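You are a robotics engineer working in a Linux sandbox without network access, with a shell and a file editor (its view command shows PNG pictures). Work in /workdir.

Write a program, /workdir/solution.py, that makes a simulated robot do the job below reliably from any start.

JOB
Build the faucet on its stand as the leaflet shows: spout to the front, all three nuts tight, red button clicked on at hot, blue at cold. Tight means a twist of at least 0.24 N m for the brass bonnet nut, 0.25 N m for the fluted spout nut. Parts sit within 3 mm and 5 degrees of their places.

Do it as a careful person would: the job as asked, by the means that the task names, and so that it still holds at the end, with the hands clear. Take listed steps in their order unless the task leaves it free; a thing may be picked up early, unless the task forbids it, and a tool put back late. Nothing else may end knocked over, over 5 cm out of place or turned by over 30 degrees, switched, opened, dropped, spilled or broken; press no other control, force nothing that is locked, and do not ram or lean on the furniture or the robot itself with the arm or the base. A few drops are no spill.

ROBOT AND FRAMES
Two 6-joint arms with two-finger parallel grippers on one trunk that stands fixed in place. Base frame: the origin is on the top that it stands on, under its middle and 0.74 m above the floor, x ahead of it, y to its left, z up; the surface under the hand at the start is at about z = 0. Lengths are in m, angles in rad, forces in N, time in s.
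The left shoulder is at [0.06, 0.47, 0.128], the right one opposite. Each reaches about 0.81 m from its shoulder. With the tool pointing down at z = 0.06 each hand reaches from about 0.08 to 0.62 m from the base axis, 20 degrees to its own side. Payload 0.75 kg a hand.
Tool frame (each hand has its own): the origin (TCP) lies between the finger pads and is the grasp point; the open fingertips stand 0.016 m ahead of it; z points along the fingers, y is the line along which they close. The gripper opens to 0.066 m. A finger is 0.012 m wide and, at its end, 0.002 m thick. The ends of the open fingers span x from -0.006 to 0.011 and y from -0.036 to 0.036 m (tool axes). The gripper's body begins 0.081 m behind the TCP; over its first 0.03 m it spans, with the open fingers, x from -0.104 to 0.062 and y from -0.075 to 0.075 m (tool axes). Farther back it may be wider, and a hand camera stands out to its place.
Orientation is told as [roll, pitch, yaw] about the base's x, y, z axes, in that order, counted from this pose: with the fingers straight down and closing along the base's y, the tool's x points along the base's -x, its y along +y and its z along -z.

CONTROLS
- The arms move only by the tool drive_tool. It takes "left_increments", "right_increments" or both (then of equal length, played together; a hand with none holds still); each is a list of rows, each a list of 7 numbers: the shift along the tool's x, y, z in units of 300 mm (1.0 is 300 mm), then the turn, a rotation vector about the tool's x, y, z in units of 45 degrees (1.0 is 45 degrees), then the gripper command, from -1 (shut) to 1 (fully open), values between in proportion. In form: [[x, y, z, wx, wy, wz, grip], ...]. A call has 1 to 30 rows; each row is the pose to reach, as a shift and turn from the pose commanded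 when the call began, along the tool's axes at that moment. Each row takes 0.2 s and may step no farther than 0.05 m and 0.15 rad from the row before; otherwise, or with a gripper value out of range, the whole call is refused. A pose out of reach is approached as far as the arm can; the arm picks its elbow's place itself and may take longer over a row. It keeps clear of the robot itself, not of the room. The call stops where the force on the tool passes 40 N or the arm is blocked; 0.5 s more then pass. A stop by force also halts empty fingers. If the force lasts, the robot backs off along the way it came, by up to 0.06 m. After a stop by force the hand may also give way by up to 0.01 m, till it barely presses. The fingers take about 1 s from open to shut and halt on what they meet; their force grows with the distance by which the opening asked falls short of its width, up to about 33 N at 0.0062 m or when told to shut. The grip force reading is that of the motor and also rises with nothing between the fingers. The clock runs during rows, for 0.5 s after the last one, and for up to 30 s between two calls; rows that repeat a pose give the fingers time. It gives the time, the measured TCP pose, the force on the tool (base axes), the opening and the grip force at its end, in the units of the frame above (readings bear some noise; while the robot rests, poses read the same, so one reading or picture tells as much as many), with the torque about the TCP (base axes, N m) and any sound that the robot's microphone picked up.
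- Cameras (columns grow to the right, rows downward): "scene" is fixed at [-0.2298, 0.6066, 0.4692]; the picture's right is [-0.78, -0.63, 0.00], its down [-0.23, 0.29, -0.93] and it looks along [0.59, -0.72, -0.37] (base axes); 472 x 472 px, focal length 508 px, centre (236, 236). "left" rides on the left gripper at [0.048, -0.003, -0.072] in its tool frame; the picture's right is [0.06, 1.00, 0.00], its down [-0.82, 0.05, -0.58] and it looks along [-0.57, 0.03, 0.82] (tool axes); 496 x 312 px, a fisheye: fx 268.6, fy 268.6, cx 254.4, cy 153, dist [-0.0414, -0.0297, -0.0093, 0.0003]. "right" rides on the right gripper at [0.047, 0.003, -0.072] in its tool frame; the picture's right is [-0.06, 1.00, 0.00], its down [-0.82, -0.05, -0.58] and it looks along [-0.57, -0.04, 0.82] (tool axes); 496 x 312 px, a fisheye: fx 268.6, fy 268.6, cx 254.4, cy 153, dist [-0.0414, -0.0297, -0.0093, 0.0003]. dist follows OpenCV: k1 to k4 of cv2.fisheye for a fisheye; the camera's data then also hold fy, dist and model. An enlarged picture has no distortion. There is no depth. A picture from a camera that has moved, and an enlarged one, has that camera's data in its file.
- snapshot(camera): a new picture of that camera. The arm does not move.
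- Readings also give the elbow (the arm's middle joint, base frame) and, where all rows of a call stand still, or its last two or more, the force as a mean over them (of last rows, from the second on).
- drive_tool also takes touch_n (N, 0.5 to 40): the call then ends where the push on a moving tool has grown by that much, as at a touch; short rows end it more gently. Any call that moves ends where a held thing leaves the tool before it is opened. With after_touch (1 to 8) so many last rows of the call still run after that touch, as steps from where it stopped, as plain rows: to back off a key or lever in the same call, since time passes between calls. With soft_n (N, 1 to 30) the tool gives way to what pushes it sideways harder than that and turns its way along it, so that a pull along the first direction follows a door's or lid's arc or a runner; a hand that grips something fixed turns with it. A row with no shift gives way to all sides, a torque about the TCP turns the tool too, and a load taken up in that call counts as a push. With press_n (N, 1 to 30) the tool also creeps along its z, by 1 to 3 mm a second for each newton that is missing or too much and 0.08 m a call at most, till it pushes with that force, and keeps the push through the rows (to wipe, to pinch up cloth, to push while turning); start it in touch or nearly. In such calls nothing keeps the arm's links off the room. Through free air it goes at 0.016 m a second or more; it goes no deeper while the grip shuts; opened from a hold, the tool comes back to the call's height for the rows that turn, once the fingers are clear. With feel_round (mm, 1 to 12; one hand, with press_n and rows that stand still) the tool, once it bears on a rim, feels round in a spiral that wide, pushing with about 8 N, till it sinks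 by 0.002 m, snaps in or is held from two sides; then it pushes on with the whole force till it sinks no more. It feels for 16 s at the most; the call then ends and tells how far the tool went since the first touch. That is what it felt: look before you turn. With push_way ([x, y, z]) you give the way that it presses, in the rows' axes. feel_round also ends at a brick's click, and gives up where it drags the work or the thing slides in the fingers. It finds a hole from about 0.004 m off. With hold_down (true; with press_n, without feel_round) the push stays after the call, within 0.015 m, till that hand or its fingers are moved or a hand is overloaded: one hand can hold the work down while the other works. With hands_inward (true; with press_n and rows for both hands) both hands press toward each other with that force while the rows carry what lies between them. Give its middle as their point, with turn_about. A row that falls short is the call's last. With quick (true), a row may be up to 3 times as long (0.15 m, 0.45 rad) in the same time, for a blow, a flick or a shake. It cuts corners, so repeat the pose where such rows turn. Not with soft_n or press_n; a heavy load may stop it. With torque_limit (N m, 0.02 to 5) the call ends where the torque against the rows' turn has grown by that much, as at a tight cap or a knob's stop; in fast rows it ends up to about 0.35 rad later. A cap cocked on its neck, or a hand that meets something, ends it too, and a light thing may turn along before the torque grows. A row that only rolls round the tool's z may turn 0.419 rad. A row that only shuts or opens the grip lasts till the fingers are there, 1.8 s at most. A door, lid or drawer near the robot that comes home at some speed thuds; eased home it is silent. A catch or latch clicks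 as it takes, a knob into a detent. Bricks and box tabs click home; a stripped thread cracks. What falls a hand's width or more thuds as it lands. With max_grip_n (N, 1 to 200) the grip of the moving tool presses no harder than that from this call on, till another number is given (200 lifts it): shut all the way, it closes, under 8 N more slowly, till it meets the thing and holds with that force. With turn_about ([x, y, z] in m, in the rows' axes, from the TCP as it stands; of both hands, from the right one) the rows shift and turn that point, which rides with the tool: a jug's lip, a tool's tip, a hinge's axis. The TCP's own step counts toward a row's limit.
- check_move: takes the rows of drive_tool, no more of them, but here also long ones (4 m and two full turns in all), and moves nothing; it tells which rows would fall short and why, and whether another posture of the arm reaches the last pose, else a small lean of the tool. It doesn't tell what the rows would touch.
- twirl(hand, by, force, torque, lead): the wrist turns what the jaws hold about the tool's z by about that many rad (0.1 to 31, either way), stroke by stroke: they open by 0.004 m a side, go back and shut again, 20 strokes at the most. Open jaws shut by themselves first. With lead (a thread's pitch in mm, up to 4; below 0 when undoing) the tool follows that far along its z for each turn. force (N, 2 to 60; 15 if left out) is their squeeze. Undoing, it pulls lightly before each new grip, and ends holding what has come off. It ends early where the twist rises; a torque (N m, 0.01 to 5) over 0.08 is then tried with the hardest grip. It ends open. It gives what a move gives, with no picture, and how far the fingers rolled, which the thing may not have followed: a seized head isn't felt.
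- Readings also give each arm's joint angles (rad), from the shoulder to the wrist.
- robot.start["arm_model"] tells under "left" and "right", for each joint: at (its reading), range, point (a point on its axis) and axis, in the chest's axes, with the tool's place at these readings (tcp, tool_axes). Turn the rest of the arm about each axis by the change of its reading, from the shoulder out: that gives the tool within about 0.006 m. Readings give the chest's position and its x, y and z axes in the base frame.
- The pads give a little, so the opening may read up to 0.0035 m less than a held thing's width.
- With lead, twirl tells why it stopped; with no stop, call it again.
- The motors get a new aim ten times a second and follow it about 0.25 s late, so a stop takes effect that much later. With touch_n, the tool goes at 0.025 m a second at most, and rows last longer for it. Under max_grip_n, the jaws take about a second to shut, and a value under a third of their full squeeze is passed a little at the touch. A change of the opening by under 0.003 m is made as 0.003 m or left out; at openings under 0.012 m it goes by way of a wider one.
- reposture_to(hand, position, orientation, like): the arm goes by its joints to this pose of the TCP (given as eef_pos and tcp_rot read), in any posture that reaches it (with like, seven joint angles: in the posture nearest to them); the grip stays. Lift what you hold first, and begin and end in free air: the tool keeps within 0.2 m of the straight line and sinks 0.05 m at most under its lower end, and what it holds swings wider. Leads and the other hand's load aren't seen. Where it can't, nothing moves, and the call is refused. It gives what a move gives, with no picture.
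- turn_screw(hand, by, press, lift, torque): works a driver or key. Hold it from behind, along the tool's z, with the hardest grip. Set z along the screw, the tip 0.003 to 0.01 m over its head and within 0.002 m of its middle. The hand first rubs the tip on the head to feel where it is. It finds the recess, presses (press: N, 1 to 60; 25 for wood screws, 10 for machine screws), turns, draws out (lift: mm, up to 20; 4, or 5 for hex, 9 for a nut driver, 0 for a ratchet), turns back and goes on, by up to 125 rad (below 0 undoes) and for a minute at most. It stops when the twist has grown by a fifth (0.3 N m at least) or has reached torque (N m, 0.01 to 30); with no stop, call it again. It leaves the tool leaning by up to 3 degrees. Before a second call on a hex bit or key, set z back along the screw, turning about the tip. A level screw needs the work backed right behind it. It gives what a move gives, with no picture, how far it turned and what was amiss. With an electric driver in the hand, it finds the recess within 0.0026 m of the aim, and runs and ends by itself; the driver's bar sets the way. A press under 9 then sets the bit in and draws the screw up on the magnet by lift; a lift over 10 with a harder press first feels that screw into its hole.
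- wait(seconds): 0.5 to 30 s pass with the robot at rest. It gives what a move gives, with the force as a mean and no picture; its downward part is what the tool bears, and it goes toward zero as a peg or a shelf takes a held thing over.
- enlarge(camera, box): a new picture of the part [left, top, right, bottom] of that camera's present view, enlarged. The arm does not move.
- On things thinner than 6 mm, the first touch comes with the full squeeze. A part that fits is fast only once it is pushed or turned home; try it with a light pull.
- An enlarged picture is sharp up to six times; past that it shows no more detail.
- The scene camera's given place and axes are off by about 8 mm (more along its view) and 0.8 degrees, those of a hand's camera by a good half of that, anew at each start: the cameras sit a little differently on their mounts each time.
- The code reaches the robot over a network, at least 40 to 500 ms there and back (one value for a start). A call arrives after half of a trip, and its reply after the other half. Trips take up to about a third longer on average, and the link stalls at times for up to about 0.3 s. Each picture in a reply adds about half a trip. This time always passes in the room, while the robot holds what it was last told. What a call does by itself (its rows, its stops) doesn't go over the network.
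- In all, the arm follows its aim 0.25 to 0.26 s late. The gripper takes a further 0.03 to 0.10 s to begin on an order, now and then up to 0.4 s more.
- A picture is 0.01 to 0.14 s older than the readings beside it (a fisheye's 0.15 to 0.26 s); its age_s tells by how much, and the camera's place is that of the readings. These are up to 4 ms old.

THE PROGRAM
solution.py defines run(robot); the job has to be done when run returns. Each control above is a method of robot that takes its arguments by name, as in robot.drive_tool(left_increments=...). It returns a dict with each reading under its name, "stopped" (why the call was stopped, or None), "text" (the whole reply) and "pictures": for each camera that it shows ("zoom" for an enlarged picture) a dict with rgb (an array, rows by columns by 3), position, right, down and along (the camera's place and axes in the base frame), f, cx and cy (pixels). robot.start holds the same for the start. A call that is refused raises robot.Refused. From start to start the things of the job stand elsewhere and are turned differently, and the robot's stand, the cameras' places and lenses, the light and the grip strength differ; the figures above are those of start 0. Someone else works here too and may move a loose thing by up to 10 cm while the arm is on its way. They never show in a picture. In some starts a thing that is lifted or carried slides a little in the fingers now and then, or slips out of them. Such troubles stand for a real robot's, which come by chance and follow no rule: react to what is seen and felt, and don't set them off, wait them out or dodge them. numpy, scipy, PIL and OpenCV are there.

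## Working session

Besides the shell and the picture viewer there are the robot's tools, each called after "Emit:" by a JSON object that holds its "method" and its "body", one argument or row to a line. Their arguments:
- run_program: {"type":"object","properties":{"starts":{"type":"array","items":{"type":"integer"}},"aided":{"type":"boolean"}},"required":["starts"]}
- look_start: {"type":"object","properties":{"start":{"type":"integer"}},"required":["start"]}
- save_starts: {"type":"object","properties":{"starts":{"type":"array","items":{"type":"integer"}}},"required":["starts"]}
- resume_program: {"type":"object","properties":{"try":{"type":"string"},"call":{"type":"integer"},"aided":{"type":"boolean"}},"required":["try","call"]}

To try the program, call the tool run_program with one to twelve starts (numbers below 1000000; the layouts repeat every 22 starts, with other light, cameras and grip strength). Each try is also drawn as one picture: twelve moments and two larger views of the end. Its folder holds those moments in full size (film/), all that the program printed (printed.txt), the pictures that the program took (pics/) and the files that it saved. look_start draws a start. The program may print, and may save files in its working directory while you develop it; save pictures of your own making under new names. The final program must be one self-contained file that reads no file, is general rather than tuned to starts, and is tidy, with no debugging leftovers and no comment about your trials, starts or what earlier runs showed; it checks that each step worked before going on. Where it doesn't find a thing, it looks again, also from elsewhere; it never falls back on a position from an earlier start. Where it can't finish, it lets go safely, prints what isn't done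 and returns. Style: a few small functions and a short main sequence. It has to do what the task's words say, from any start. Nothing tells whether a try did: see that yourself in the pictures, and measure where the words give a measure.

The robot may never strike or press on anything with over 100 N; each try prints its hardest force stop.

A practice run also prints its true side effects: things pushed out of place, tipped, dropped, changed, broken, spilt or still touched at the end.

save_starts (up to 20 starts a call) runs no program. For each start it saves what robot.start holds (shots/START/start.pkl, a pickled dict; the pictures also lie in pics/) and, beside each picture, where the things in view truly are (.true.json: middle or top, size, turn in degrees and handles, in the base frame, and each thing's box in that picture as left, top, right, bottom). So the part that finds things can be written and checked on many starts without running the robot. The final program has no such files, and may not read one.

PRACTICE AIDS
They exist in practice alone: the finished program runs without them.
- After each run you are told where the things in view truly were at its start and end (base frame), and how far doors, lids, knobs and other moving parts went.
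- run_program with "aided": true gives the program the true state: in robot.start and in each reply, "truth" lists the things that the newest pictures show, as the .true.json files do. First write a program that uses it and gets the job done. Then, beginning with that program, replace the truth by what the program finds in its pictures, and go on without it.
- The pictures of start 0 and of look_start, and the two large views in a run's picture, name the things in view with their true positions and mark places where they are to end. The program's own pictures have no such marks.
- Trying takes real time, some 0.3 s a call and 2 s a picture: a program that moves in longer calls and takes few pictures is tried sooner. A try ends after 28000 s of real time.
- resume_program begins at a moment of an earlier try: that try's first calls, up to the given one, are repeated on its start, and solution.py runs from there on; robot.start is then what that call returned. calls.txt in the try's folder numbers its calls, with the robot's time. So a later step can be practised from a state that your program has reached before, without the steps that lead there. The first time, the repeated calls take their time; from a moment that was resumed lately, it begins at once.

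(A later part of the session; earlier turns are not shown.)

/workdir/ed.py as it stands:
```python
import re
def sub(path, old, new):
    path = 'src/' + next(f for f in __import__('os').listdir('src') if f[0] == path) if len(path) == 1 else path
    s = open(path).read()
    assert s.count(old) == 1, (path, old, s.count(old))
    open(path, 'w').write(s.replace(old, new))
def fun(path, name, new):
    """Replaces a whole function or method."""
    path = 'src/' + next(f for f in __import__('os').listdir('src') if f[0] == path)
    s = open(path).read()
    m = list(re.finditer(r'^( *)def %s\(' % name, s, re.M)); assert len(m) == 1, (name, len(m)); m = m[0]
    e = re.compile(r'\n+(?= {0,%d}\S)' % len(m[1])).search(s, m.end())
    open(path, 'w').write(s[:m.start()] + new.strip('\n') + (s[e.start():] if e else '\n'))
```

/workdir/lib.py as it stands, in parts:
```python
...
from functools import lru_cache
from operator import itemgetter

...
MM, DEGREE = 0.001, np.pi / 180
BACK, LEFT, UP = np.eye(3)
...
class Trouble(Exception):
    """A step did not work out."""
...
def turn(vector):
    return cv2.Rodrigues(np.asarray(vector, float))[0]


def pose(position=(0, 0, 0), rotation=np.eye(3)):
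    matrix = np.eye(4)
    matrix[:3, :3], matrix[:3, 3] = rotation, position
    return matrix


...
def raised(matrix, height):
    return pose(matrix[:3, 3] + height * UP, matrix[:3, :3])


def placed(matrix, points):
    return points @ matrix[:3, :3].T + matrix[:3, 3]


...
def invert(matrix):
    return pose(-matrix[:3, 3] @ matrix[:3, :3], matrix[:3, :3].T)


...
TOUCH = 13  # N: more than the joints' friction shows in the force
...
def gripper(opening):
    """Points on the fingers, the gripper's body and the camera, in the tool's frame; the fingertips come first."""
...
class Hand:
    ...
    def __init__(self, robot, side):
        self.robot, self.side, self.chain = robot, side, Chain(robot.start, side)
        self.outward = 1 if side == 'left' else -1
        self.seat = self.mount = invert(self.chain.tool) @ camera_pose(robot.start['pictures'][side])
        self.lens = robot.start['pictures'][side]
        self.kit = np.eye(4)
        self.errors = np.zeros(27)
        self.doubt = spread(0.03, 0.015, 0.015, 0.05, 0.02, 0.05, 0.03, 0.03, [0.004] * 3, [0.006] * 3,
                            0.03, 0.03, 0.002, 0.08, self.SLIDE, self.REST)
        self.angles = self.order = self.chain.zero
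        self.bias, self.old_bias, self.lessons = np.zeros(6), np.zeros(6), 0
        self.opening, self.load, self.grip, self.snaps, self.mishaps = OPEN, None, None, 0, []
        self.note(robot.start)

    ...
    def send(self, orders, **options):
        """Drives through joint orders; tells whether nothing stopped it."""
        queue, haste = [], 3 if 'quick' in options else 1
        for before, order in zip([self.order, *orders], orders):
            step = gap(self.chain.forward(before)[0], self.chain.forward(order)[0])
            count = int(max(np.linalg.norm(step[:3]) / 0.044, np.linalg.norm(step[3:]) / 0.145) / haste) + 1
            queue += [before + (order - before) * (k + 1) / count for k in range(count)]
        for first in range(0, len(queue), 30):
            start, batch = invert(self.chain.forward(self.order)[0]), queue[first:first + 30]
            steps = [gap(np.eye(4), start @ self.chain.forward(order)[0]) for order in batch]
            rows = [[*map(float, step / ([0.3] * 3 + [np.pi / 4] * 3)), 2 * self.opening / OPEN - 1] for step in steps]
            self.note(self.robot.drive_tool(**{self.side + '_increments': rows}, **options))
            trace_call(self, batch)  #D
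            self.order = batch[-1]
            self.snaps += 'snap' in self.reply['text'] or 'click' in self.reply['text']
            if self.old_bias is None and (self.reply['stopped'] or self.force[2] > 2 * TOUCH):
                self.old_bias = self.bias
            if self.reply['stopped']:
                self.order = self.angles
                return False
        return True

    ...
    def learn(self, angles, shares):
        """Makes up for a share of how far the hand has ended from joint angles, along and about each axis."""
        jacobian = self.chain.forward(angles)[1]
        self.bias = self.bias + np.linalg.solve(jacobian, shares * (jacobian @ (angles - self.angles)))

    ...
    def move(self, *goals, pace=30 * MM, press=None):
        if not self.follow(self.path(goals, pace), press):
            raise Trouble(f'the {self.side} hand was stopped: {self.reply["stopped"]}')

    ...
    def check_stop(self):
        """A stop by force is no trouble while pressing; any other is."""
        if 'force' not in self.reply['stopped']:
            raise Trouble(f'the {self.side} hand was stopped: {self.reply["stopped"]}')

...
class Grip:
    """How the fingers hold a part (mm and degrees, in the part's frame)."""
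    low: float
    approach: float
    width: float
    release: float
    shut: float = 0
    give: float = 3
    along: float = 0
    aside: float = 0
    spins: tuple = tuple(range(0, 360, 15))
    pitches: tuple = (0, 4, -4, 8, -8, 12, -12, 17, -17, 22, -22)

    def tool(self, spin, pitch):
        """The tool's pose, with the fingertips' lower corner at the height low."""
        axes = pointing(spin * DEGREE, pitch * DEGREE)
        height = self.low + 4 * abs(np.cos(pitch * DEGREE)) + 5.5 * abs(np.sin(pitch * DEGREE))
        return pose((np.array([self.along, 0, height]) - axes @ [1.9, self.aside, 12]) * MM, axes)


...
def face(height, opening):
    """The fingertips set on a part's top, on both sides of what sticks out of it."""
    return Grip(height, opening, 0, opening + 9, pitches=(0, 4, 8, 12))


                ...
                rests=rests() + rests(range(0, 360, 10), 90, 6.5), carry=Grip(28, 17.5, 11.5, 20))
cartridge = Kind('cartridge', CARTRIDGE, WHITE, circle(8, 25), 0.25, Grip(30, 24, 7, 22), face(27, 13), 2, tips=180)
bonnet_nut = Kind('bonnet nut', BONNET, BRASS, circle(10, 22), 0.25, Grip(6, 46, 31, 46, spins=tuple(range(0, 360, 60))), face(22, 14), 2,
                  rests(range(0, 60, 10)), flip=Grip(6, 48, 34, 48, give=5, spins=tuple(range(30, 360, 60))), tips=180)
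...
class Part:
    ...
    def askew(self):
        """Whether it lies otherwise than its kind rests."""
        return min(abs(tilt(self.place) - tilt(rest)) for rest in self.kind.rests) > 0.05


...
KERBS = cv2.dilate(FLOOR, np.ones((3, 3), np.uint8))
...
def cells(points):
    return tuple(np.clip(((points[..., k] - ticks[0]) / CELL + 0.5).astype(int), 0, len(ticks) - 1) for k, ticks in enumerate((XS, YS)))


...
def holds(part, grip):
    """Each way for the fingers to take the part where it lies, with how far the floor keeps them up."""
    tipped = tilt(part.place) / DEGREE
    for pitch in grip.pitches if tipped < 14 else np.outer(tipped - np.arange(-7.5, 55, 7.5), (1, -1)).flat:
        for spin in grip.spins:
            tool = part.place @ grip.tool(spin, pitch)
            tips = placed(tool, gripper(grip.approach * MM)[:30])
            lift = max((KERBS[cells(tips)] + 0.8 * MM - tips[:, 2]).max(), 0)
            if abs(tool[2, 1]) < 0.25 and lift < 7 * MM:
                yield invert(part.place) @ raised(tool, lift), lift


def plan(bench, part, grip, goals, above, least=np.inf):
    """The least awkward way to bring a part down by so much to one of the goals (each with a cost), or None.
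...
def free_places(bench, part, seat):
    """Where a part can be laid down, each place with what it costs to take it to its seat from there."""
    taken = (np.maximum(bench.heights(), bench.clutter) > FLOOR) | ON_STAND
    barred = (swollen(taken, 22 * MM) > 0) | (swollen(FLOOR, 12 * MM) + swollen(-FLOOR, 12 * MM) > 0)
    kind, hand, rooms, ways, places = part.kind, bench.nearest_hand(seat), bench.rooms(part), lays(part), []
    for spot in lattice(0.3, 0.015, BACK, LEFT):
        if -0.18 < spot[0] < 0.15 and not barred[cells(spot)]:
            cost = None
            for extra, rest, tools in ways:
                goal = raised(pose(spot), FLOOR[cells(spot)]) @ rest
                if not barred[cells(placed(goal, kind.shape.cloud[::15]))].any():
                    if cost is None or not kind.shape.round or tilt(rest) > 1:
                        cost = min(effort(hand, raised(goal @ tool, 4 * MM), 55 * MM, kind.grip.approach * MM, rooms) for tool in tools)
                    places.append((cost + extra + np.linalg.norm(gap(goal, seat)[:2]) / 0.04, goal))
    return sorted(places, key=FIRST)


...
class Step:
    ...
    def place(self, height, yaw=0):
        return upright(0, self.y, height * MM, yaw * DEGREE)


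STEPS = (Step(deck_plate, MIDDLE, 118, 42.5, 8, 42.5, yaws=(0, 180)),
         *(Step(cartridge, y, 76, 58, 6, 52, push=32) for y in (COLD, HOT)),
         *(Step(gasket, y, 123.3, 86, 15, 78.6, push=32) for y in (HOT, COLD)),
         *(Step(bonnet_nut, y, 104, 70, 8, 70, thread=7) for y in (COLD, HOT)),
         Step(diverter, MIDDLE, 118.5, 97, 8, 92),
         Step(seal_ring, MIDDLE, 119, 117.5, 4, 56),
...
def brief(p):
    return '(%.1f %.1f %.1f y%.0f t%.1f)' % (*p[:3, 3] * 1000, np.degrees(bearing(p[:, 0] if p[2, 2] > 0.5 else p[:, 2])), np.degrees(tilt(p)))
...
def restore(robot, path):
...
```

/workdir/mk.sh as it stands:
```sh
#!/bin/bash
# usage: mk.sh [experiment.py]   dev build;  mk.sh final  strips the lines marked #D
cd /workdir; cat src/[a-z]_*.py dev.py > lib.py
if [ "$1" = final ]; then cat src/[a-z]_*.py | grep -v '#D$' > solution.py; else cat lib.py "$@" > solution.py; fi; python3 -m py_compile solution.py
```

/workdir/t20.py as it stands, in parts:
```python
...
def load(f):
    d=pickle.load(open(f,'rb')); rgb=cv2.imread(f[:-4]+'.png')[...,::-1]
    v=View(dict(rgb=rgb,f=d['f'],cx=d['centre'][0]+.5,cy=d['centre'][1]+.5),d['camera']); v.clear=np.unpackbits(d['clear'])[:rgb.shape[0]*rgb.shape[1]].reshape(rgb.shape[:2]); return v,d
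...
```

```bash
cd /workdir; awk '{k=substr($1,2)+0} k>=1283 && k<=1312' runs/065_start95/trace.log | cut -c1-150 | awk 'NR<8 || NR>16'; grep -B12 -A3 "something keeps" runs/065_start108/dev.log | grep -v found | cut -c1-170 | head -36
```

```text
#1283 r rows 2 (-2.1 -0.1 131.0 h-27 l0) F [-1. -0. -2.] w 50.2/50.0 lag [ -1. -23. -15.  -1.   6.  -1.] bias [ -1.   3. -13.   2.   9.   4.] dq [-0. 
#1284 r rows 11 (0.7 0.3 132.8 h-147 l0) F [-6. -7. -4.] w 50.2/50.0 lag [ -2. -20. -15.   3.   4.  -6.] bias [ -1.   3. -13.   2.   9.   4.] dq [    
#1285 r rows 3 (-0.0 -0.4 132.9 h-146 l0) F [ 1.  1. -5.] w 50.2/50.0 lag [  2. -44.  -8.   0.   0.   2.] bias [ -1.   3. -13.   2.   9.   4.] dq [ 1.
#1286 r rows 1 (0.2 0.3 133.7 h-146 l0) F [ 3.  2. -2.] w 37.0/0.0 lag [  2. -43.  -7.  -1.   3.   2.] bias [ -1.   1. -10.   2.   6.   4.] dq [ 0. -1
#1287 r rows 2 (0.2 0.3 133.7 h-146 l0) F [ 3.  3. -1.] w 37.0/0.0 lag [  2. -43.  -7.  -1.   3.   2.] bias [ -1.   1. -10.   2.   6.   4.] dq [-0.  0
#1288 r rows 30 (-0.7 -2.2 133.2 h97 l0) F [2. 2. 1.] w 37.0/0.0 lag [ -2. -11. -10.   3.   5.  65.] bias [ -1.   1. -10.   2.   6.   4.] dq [   1.   
#1289 r rows 2 (-0.7 -2.2 133.3 h95 l0) F [-11. -11.  -9.] w 37.0/0.0 lag [ -2. -11. -10.   2.   6.  18.] bias [ -1.   1. -10.   2.   6.   4.] dq [-0.
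#1299 r rows 2 (-1.5 -2.3 133.1 h65 l0) F [5. 6. 0.] w 37.0/0.0 lag [ -1. -11.  -9.   1.   5.  13.] bias [ -1.   1. -10.   2.   6.   4.] dq [-0. -1.  
#1300 r rows 2 (-1.5 -2.3 133.1 h62 l0) F [ -9. -10.  -9.] w 37.0/0.0 lag [ -1. -13.  -6.   1.   2.  16.] bias [ -1.   1. -10.   2.   6.   4.] dq [-0.
#1301 r rows 3 (-1.5 -2.3 133.1 h62 l0) F [-2. -1. -6.] w 37.0/0.0 lag [ -1. -24. -16.   0.   5.   3.] bias [ -1.   1. -10.   2.   6.   4.] dq [-1.  0
#1302 r rows 1 (-1.7 -2.2 133.1 h62 l0) F [2. 2. 1.] w 50.2/50.0 lag [ -1. -23. -16.   0.   6.   2.] bias [ -1.   1. -10.   2.   6.   4.] dq [ 0. -0. 
#1303 r rows 2 (-1.7 -2.3 133.1 h62 l0) F [1. 3. 0.] w 50.2/50.0 lag [ -1. -23. -17.   0.   6.   2.] bias [ -1.   1. -10.   2.   6.   4.] dq [-0. -0. 
#1304 r rows 7 (1.6 0.7 137.4 h-178 l0) F [-0. -0. -6.] w 50.2/50.0 lag [ -1. -23.  -2.   2.  -1.   1.] bias [ -1.   1. -10.   2.   6.   4.] dq [   -0
#1305 r rows 3 (1.2 0.8 146.2 h-178 l1) F [14. 14.  2.] w 50.2/50.0 lag [  4. -27.   6.  -5.  -6.   7.] bias [ -1.   1. -10.   2.   6.   4.] dq [  0. 
#1306 r rows 1 (1.3 -0.9 151.6 h-178 l2) F [ 3.  3. -1.] w 0.0/0.0 lag [  5. -14.   3.   0.  -7.   7.] bias [-0. 11. -5. -0.  3.  4.] dq [ -0. -12.   
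#1307 r rows 2 (1.2 -0.8 151.9 h-178 l2) F [ 2.  2. -1.] w 0.0/0.0 lag [  4. -13.   2.   2.  -6.   6.] bias [-0. 11. -5. -0.  3.  4.] dq [ 1. -1.  1. 
#1308 r rows 1 (1.4 0.7 151.6 h-178 l2) F [12. 12.  4.] w 8.1/8.0 lag [  2. -15.   4.   2.  -2.   5.] bias [-0. 11. -5. -0.  3.  4.] dq [ 2.  2. -2. -
#1309 r rows 2 (1.3 0.6 151.6 h-178 l2) F [11. 11.  4.] w 8.1/8.0 lag [  2. -14.   3.   2.  -2.   5.] bias [-0. 11. -5. -0.  3.  4.] dq [ 0. -1.  1.  
#1310 r rows 9 (1.2 1.1 184.1 h-178 l3) F [-11. -12.  -7.] w 8.1/8.0 lag [ -0.  10. -16.  -1.   7.   3.] bias [-0. 11. -5. -0.  3.  4.] dq [   0.    2
#1311 r rows 4 (1.0 0.9 212.4 h-178 l3) F [-14. -15.  -9.] w 40.0/39.6 lag [ 0. 13. -8. -2.  1.  5.] bias [-0. 11. -5. -0.  3.  4.] dq [  -0.   10. -1
   fallen? bonnet nut v 0.48 c 0.45 (-13.6 174.0 11.5 y23 t0.0)
  plan bonnet nut left 14.6 (-14.0 173.8 34.9 h-100 l8) -> (0.2 101.5 92.9 h-30 l8)
   pre bonnet nut k042 (-13.8 173.3 12.0 y21 t0.0) moved [ 0.2 -0.7 -0.   1.5] c 0.23 TRUE d[-0.2 -0.3  0. ] z12 y-38 t0 slide [ 0.7 -0.2]
   settle 0.6/-0.1
   settle 0.8/6.5
   reach [ 0.7 -0.4  6.5 -0.5 -0.3 -0.4] [ 3.8 -1.5 18.9]
  TROUBLE something keeps the fingers from the bonnet nut
   settle 1.3/-1.1 0.3/1.8 0.2/-1.9
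   sink 4 39.8/5 37.8/2 .. 13.6/4 9.2/4 3.0/5 -2.6/4 [-0.1  1.1]
   proud -9.6
--
   fallen? bonnet nut v 0.47 c 0.45 (-13.6 173.1 11.5 y21 t1.5)
  plan bonnet nut left 18.5 (-14.0 173.8 34.9 h-100 l8) -> (0.2 101.5 92.9 h-30 l8)
   pre bonnet nut k057 (-13.8 173.4 12.0 y21 t0.0) moved [ 0.2 -0.6 -0.   1.5] c 0.21 TRUE d[-0.2 -0.4  0. ] z12 y-38 t0 slide [ 0.6 -0.4]
   settle 1.2/-2.0
   settle 0.7/6.3
   reach [ 0.7 -0.1  6.3 -0.2 -0.2  0.2] [ 1.8  0.5 16. ]
  TROUBLE something keeps the fingers from the bonnet nut
   settle 0.7/-0.8
   sink 4 37.1/2 33.5/5 .. 2.8/4 0.9/5 -1.9/5 -3.7/10 [-0.1  0.2]
   proud -10.7
--
   fallen? bonnet nut v 0.46 c 0.45 (-13.6 174.0 12.0 y23 t0.0)
  plan bonnet nut left 20.3 (-13.2 178.3 34.4 h80 l12) -> (-4.2 102.7 92.4 h165 l12)
   pre bonnet nut k072 (-13.6 173.6 12.0 y22 t0.0) moved [ 0.4 -0.4 -0.   1.6] c 0.25 TRUE d[-0.4 -0.6  0. ] z12 y-38 t0 slide [ 0.4 -0.7]
   settle 0.4/-0.1
   settle 1.2/6.4
   reach [ 0.4 -1.1  6.4 -0.4 -0.3 -0.2] [ 0.7 -0.3 13.3]
  TROUBLE something keeps the fingers from the bonnet nut
   settle 0.3/-1.1
   sink 4 38.6/4 31.7/4 .. 11.7/4 7.5/5 3.2/5 -2.1/6 [-0.4  1.3]
   proud -9.1
```

```bash
cd /workdir; python3 - <<'E'
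import pickle,numpy as np
np.set_printoptions(precision=0,suppress=True,linewidth=200)
f=open('runs/065_start95/raw.pkl','rb')
while 1:
    try: r=pickle.load(f)
    except Exception: break
    if 1302<=r['n']<=1307 or 1284<=r['n']<=1285:
        print(r['n'],'before',r['before']*1000,'order0',r['order0']*1000,'end',r['angles']*1000); print(r['batch'][[0,-1]]*1000)
E
```

```text
1284 before [ 843.  583. 1036.   36. 1575. 1325.] order0 [ 842.  560. 1021.   35. 1581. 1324.] end [  843.   581.  1033.    35.  1580. -2861.]
[[  842.   560.  1021.    35.  1581.   905.]
 [  841.   561.  1018.    38.  1584. -2867.]]
1285 before [  843.   581.  1033.    35.  1580. -2861.] order0 [  841.   561.  1018.    38.  1584. -2867.] end [  844.   581.  1033.    34.  1585. -2869.]
[[  843.   549.  1021.    36.  1584. -2867.]
 [  845.   537.  1025.    34.  1585. -2868.]]
1302 before [ 843.  582. 1030.   38. 1584. -226.] order0 [ 842.  559. 1014.   38. 1589. -223.] end [ 843.  582. 1030.   38. 1584. -225.]
[[ 842.  559. 1014.   38. 1589. -223.]
 [ 842.  559. 1014.   38. 1589. -223.]]
1303 before [ 843.  582. 1030.   38. 1584. -225.] order0 [ 842.  559. 1014.   38. 1589. -223.] end [ 843.  582. 1031.   38. 1583. -225.]
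[[ 842.  559. 1014.   38. 1589. -223.]
 [ 842.  559. 1014.   38. 1589. -223.]]
1304 before [ 843.  582. 1031.   38. 1583. -225.] order0 [ 842.  559. 1014.   38. 1589. -223.] end [  843.   582.  1017.    38.  1591. -2320.]
[[  842.   559.  1014.    38.  1589.  -572.]
 [  842.   559.  1015.    40.  1589. -2318.]]
1305 before [  843.   582.  1017.    38.  1591. -2320.] order0 [  842.   559.  1015.    40.  1589. -2318.] end [  843.   564.  1019.    39.  1588. -2319.]
[[  844.   548.  1020.    37.  1586. -2315.]
 [  847.   537.  1025.    34.  1582. -2312.]]
1306 before [  843.   564.  1019.    39.  1588. -2319.] order0 [  847.   537.  1025.    34.  1582. -2312.] end [  843.   551.  1022.    33.  1590. -2319.]
[[  847.   537.  1025.    34.  1582. -2312.]
 [  847.   537.  1025.    34.  1582. -2312.]]
1307 before [  843.   551.  1022.    33.  1590. -2319.] order0 [  847.   537.  1025.    34.  1582. -2312.] end [  844.   550.  1023.    32.  1589. -2318.]
[[  847.   537.  1025.    34.  1582. -2312.]
 [  847.   537.  1025.    34.  1582. -2312.]]
```

```bash
cd /workdir; cat > /tmp/e3.py <<'E'
from ed import *
sub('c', '''            if self.old_bias is None and (self.reply['stopped'] or self.force[2] > 2 * TOUCH):
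                self.old_bias = self.bias
            if self.reply['stopped']:
''', '''            self.stop = self.reply['stopped'] or 'out of reach' in self.reply['text'] and 'the arm fell short'
            if self.old_bias is None and (self.stop or self.force[2] > 2 * TOUCH):
                self.old_bias = np.clip(self.bias, -0.025, 0.025)
            if self.stop:
''')
sub('c', "self.bias, self.old_bias, self.lessons = np.zeros(6), np.zeros(6), 0", "self.bias, self.old_bias, self.lessons, self.stop = np.zeros(6), np.zeros(6), 0, None")
sub('c', "self.bias = self.bias + np.linalg.solve(jacobian, shares * (jacobian @ (angles - self.angles)))",
         "self.bias = np.clip(self.bias + np.linalg.solve(jacobian, shares * (jacobian @ (angles - self.angles))), -0.06, 0.06)")
sub('c', '''pace), press):
            raise Trouble(f'the {self.side} hand was stopped: {self.reply["stopped"]}')''', '''pace), press):
            raise Trouble(f'the {self.side} hand was stopped: {self.stop}')''')
sub('c', '''        if 'force' not in self.reply['stopped']:
            raise Trouble(f'the {self.side} hand was stopped: {self.reply["stopped"]}')''', '''        if 'force' not in self.stop:
            raise Trouble(f'the {self.side} hand was stopped: {self.stop}')''')
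sub('f', "if -0.18 < spot[0] < 0.15 and not barred", "if -0.18 < spot[0] < 0.15 and placed(hand.kit, spot)[0] > 0.15 and not barred")
sub('d', "    pitches: tuple = (0, 4, -4, 8, -8, 12, -12, 17, -17, 22, -22)\n", "    pitches: tuple = (0, 4, -4, 8, -8, 12, -12, 17, -17, 22, -22)\n    rises: tuple = (0,)\n")
sub('d', "face(27, 13), 2, tips=180)", "face(27, 13), 2,\n                 flip=Grip(30, 17, 7, 22, rises=(0, 9, 18, 26)), tips=180)")
sub('f', '''    for pitch in grip.pitches if tipped < 14 else np.outer(tipped - np.arange(-7.5, 55, 7.5), (1, -1)).flat:
        for spin in grip.spins:
            tool = part.place @ grip.tool(spin, pitch)
            tips = placed(tool, gripper(grip.approach * MM)[:30])
            lift = max((KERBS[cells(tips)] + 0.8 * MM - tips[:, 2]).max(), 0)
            if abs(tool[2, 1]) < 0.25 and lift < 7 * MM:
                yield invert(part.place) @ raised(tool, lift), lift
''', '''    pitches = grip.pitches if tipped < 14 else np.outer(tipped - np.arange(-7.5, 55, 7.5), (1, -1)).flat
    for rise, pitch, spin in product(grip.rises, pitches, grip.spins):
        tool = part.place @ raised(grip.tool(spin, pitch), rise * MM)
        tips = placed(tool, gripper(grip.approach * MM)[:30])
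        lift = max((KERBS[cells(tips)] + 0.8 * MM - tips[:, 2]).max(), 0)
        if abs(tool[2, 1]) < 0.25 and lift < 7 * MM:
            yield invert(part.place) @ raised(tool, lift), lift
''')
sub('a', "from operator import", "from itertools import product\nfrom operator import")
E
python3 /tmp/e3.py; ./mk.sh; grep -n "reply\[" src/* | grep -v "#D" | cut -c1-170; cat > t47.py <<'E'
import sys,time; import lib; from lib import *
class R: start={}; Refused=Exception
lib.log=print
for s,(x,y,z,b,t) in {97:(-19.6,157.4,18.8,170,79.9),99:(3.4,163.5,23,104,88),109:(12.7,157.3,19.8,108,82)}.items():
    bench=restore(R,'runs/065_start%d/cp02.pkl'%s)
    part=Part(cartridge,pose(np.array([x,y,z])*MM,turn(b*DEGREE*UP)@turn(t*DEGREE*LEFT)))
    bench.loose=[part]+[p for p in bench.loose if p.kind is not cartridge]; seat=STEPS[2].place(52); print(s)
    for k in range(4):
        if not part.askew(): break
        t0=time.time(); relay=plan(bench,part,cartridge.flip,free_places(bench,part,seat),30*MM)
        if not relay: print('      NO PLAN'); break
        part.place=relay.goal; print('       ->',brief(part.place),'%.0fs'%(time.time()-t0),(relay.hold[:3,3]/MM).round(),flush=True)
E
python3 t47.py
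```

```text
src/c_hand.py:132:        self.width, self.force = reply[side + '_width'], np.array(reply[side + '_wrist_force'])
src/c_hand.py:133:        self.twist = reply[side + '_moment'][2]
src/c_hand.py:134:        rotation = Rotation.from_euler('xyz', reply[side + '_tcp_rot']).as_matrix() @ pointing(0)
src/c_hand.py:135:        self.arrive(pose(reply[side + '_eef_pos'], rotation), np.array(reply[side + '_joint angles'])[JOINTS])
src/c_hand.py:223:            self.snaps += 'snap' in self.reply['text'] or 'click' in self.reply['text']
src/c_hand.py:224:            self.stop = self.reply['stopped'] or 'out of reach' in self.reply['text'] and 'the arm fell short'
97
  plan cartridge left 15.9 (-88.0 169.5 38.5 h-10 l52) -> (-113.8 146.4 71.9 h-30 l27)
       -> (-120.0 150.0 0.0 y150 t0.0) 8s [-7.  0. 72.]
99
  plan cartridge left 23.9 (-13.2 230.0 35.9 h-76 l38) -> (-125.2 155.9 69.0 h-120 l50)
       -> (-120.0 165.0 0.0 y60 t0.0) 3s [-10.   0.  69.]
109
      NO PLAN
```

```bash
cd /workdir; ./mk.sh final; wc solution.py; awk '{l=length($0); h[int(l/10)*10]++} END{for(k in h) if(k+0>=110) print k,h[k]}' solution.py | sort -n; awk 'length($0)>130{print FILENAME":"FNR": "$0}' src/*.py | grep -v '#D$' | cut -c5-; python3 - <<'E'
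import ast,re,collections
s=open('/workdir/solution.py').read(); t=ast.parse(s)
names=collections.Counter(re.findall(r'\w+',s))
for n in ast.walk(t):
    if isinstance(n,(ast.FunctionDef,ast.ClassDef)) and names[n.name]<2: print('unused',n.name)
    if isinstance(n,ast.Name) and isinstance(n.ctx,ast.Store) and names[n.id]<2: print('unused var',n.id)
    if isinstance(n,ast.Attribute) and isinstance(n.ctx,ast.Store) and names[n.attr]<2: print('unused attr',n.attr)
    if isinstance(n,ast.alias) and names[(n.asname or n.name)]<2: print('unused import',n.name)
    if isinstance(n,ast.FunctionDef) and n.end_lineno-n.lineno>24: print('long',n.name,n.end_lineno-n.lineno)
E
```

```text
 1845 11917 91795 solution.py
110 65
120 50
130 24
140 8
a_geometry.py:205:         _, jacobian = slopes(lambda more: (view.pixels(bent(points, step + more), camera_at(step + more)) * normal).sum(1), len(step))
b_shapes.py:77:     scores = np.array([clarity(nudged(place, np.r_[0, 0, 0, vector]), shifts) - 0.05 * np.linalg.norm(vector) for vector in turns])
b_shapes.py:116:               bulk=[(x, y, z) for x in range(-28, 29, 2) for y in range(-130, 131, 2) for z in (0, 14) if np.hypot(x, max(abs(y) - 102, 0)) <= 28])
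b_shapes.py:131: SPOUT = Shape(HUB, rod((19, 20), (48, 22), 7.8), rod((48, 22), (132, 62), 7.8), rod((132, 62), (150, 61), 7.8), rod((160, 28), (160, 46), 10))
b_shapes.py:147:                          spread([1.5 * MM] * 3, 0.08, 0.08, 1e-4, 0.02), 15, lambda points, more: points + more[6] * points @ oval)
c_hand.py:97:         sag = np.array([0, errors[6] * (0.306 * np.sin(angles[1] + 0.196) + forearm - 0.45), errors[7] * (forearm - 0.3), 0, 0, 0])
c_hand.py:165:         return self.picture([*np.clip(pixels.min(0) - margin, (100, 0), (370, 270)), *np.clip(pixels.max(0) + margin, (140, 40), (410, 310))])
c_hand.py:203:         step, _, share = fit(view, lambda eye: outline, lambda more: nudged(guess, more), spread([2.5 * MM] * 3, 0.001, 0.001, 0.007))
c_hand.py:233:         """Sets the commanded pose anew, in free air: at the start, after a stop and after a hard push it is known only roughly."""
c_hand.py:240:                                               orientation=Rotation.from_matrix(tool[:3, :3] @ pointing(0).T).as_euler('xyz').tolist()))
d_parts.py:73: seal_ring = Kind('seal ring', RING, BLACK, circle(16.5, 4, 8), 0.3, Grip(-3, 52, 39, 50, shut=38.8, spins=tuple(range(0, 360, 30))),
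d_parts.py:83: gasket = Kind('gasket', GASKET, BRICK, circle(8.5, 2.5), 0.3, Grip(-2, 37, 24, 36), face(2.5, 13), 2, rests() + rests(height=8.4), tips=90)
d_parts.py:88: bonnet_nut = Kind('bonnet nut', BONNET, BRASS, circle(10, 22), 0.25, Grip(6, 46, 31, 46, spins=tuple(range(0, 360, 60))), face(22, 14), 2,
d_parts.py:90: dome = Kind('dome', DOME, CHROME, circle(13, 36), 0.35, Grip(10, 64, 49, 62), face(37.7, 14), 2, flip=Grip(10, 64, 50, 64, give=4.5),
d_parts.py:95: spout = Kind('spout', SPOUT, CHROME, np.r_[circle(16, 42, 4), [(x, 0, z) for x, z in ((35, 24), (60, 30), (90, 45), (120, 60), (145, 64))]], 0.2,
e_scene.py:17:     return tuple(np.clip(((points[..., k] - ticks[0]) / CELL + 0.5).astype(int), 0, len(ticks) - 1) for k, ticks in enumerate((XS, YS)))
e_scene.py:49:     return [turn(yaw * UP) @ turn(pitch * LEFT) @ spin for pitch in np.linspace(0, kind.tips * DEGREE, int(kind.tips * DEGREE / step) + 2)
e_scene.py:154:                 best = max((self.clearest(shape, turn(way * 1.2 * size / shape.radius) @ best[2], middles) for way in turns), key=FIRST)
e_scene.py:171:         edges, voters = self.gathered((np.linalg.norm(view.grain(1.0)[..., :2] - 128.0, axis=2) / 127 for view in self.views), FLOOR + 8 * MM)
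f_bench.py:93:         views = [bench.look_from(hand, 0, *where) for where in ((0.2, 0.22, 0), (0.2, 0.22, 0.7), (0.28, 0.2, 1.5), (0.2, 0.17, 0.3, 0.35))]
f_bench.py:193:             if total < least and all(hand.angles_for(place @ hold) is not None for place in (part.place, goal, raised(goal, above))):
f_bench.py:244:                         cost = min(effort(hand, raised(goal @ tool, 4 * MM), 55 * MM, kind.grip.approach * MM, rooms) for tool in tools)
g_skills.py:144:             if cost < least and (total := cost + effort(hand, raised(goal @ hold, 4 * MM), 30 * MM, hand.grip.release * MM, rooms)) < least:
g_skills.py:162:     """Sets the held part on the mouth of its post, at the height rim above aim, hopping about until it goes in; gives the aim that fits."""
g_skills.py:186:     """Brings the held part down its post until the hand is at aim or within slack of it, feeling for the way where it is held up."""
g_skills.py:201:     hand, hold = come_over(bench, part, replace(part.kind.face, spins=np.add.outer((spin, spin + 180), (0, 15, -15, 30, -30)).flat[:]))
h_steps.py:63:             relay = None if relaid and not askew else plan(bench, part, kind.carry or grip, free_places(bench, part, seat), 30 * MM)
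h_steps.py:129:     """Presses a part home; tells whether it is on its post at all. One that clicks is pressed until more than so many snaps were heard."""
long fit 25
long locate 26
```

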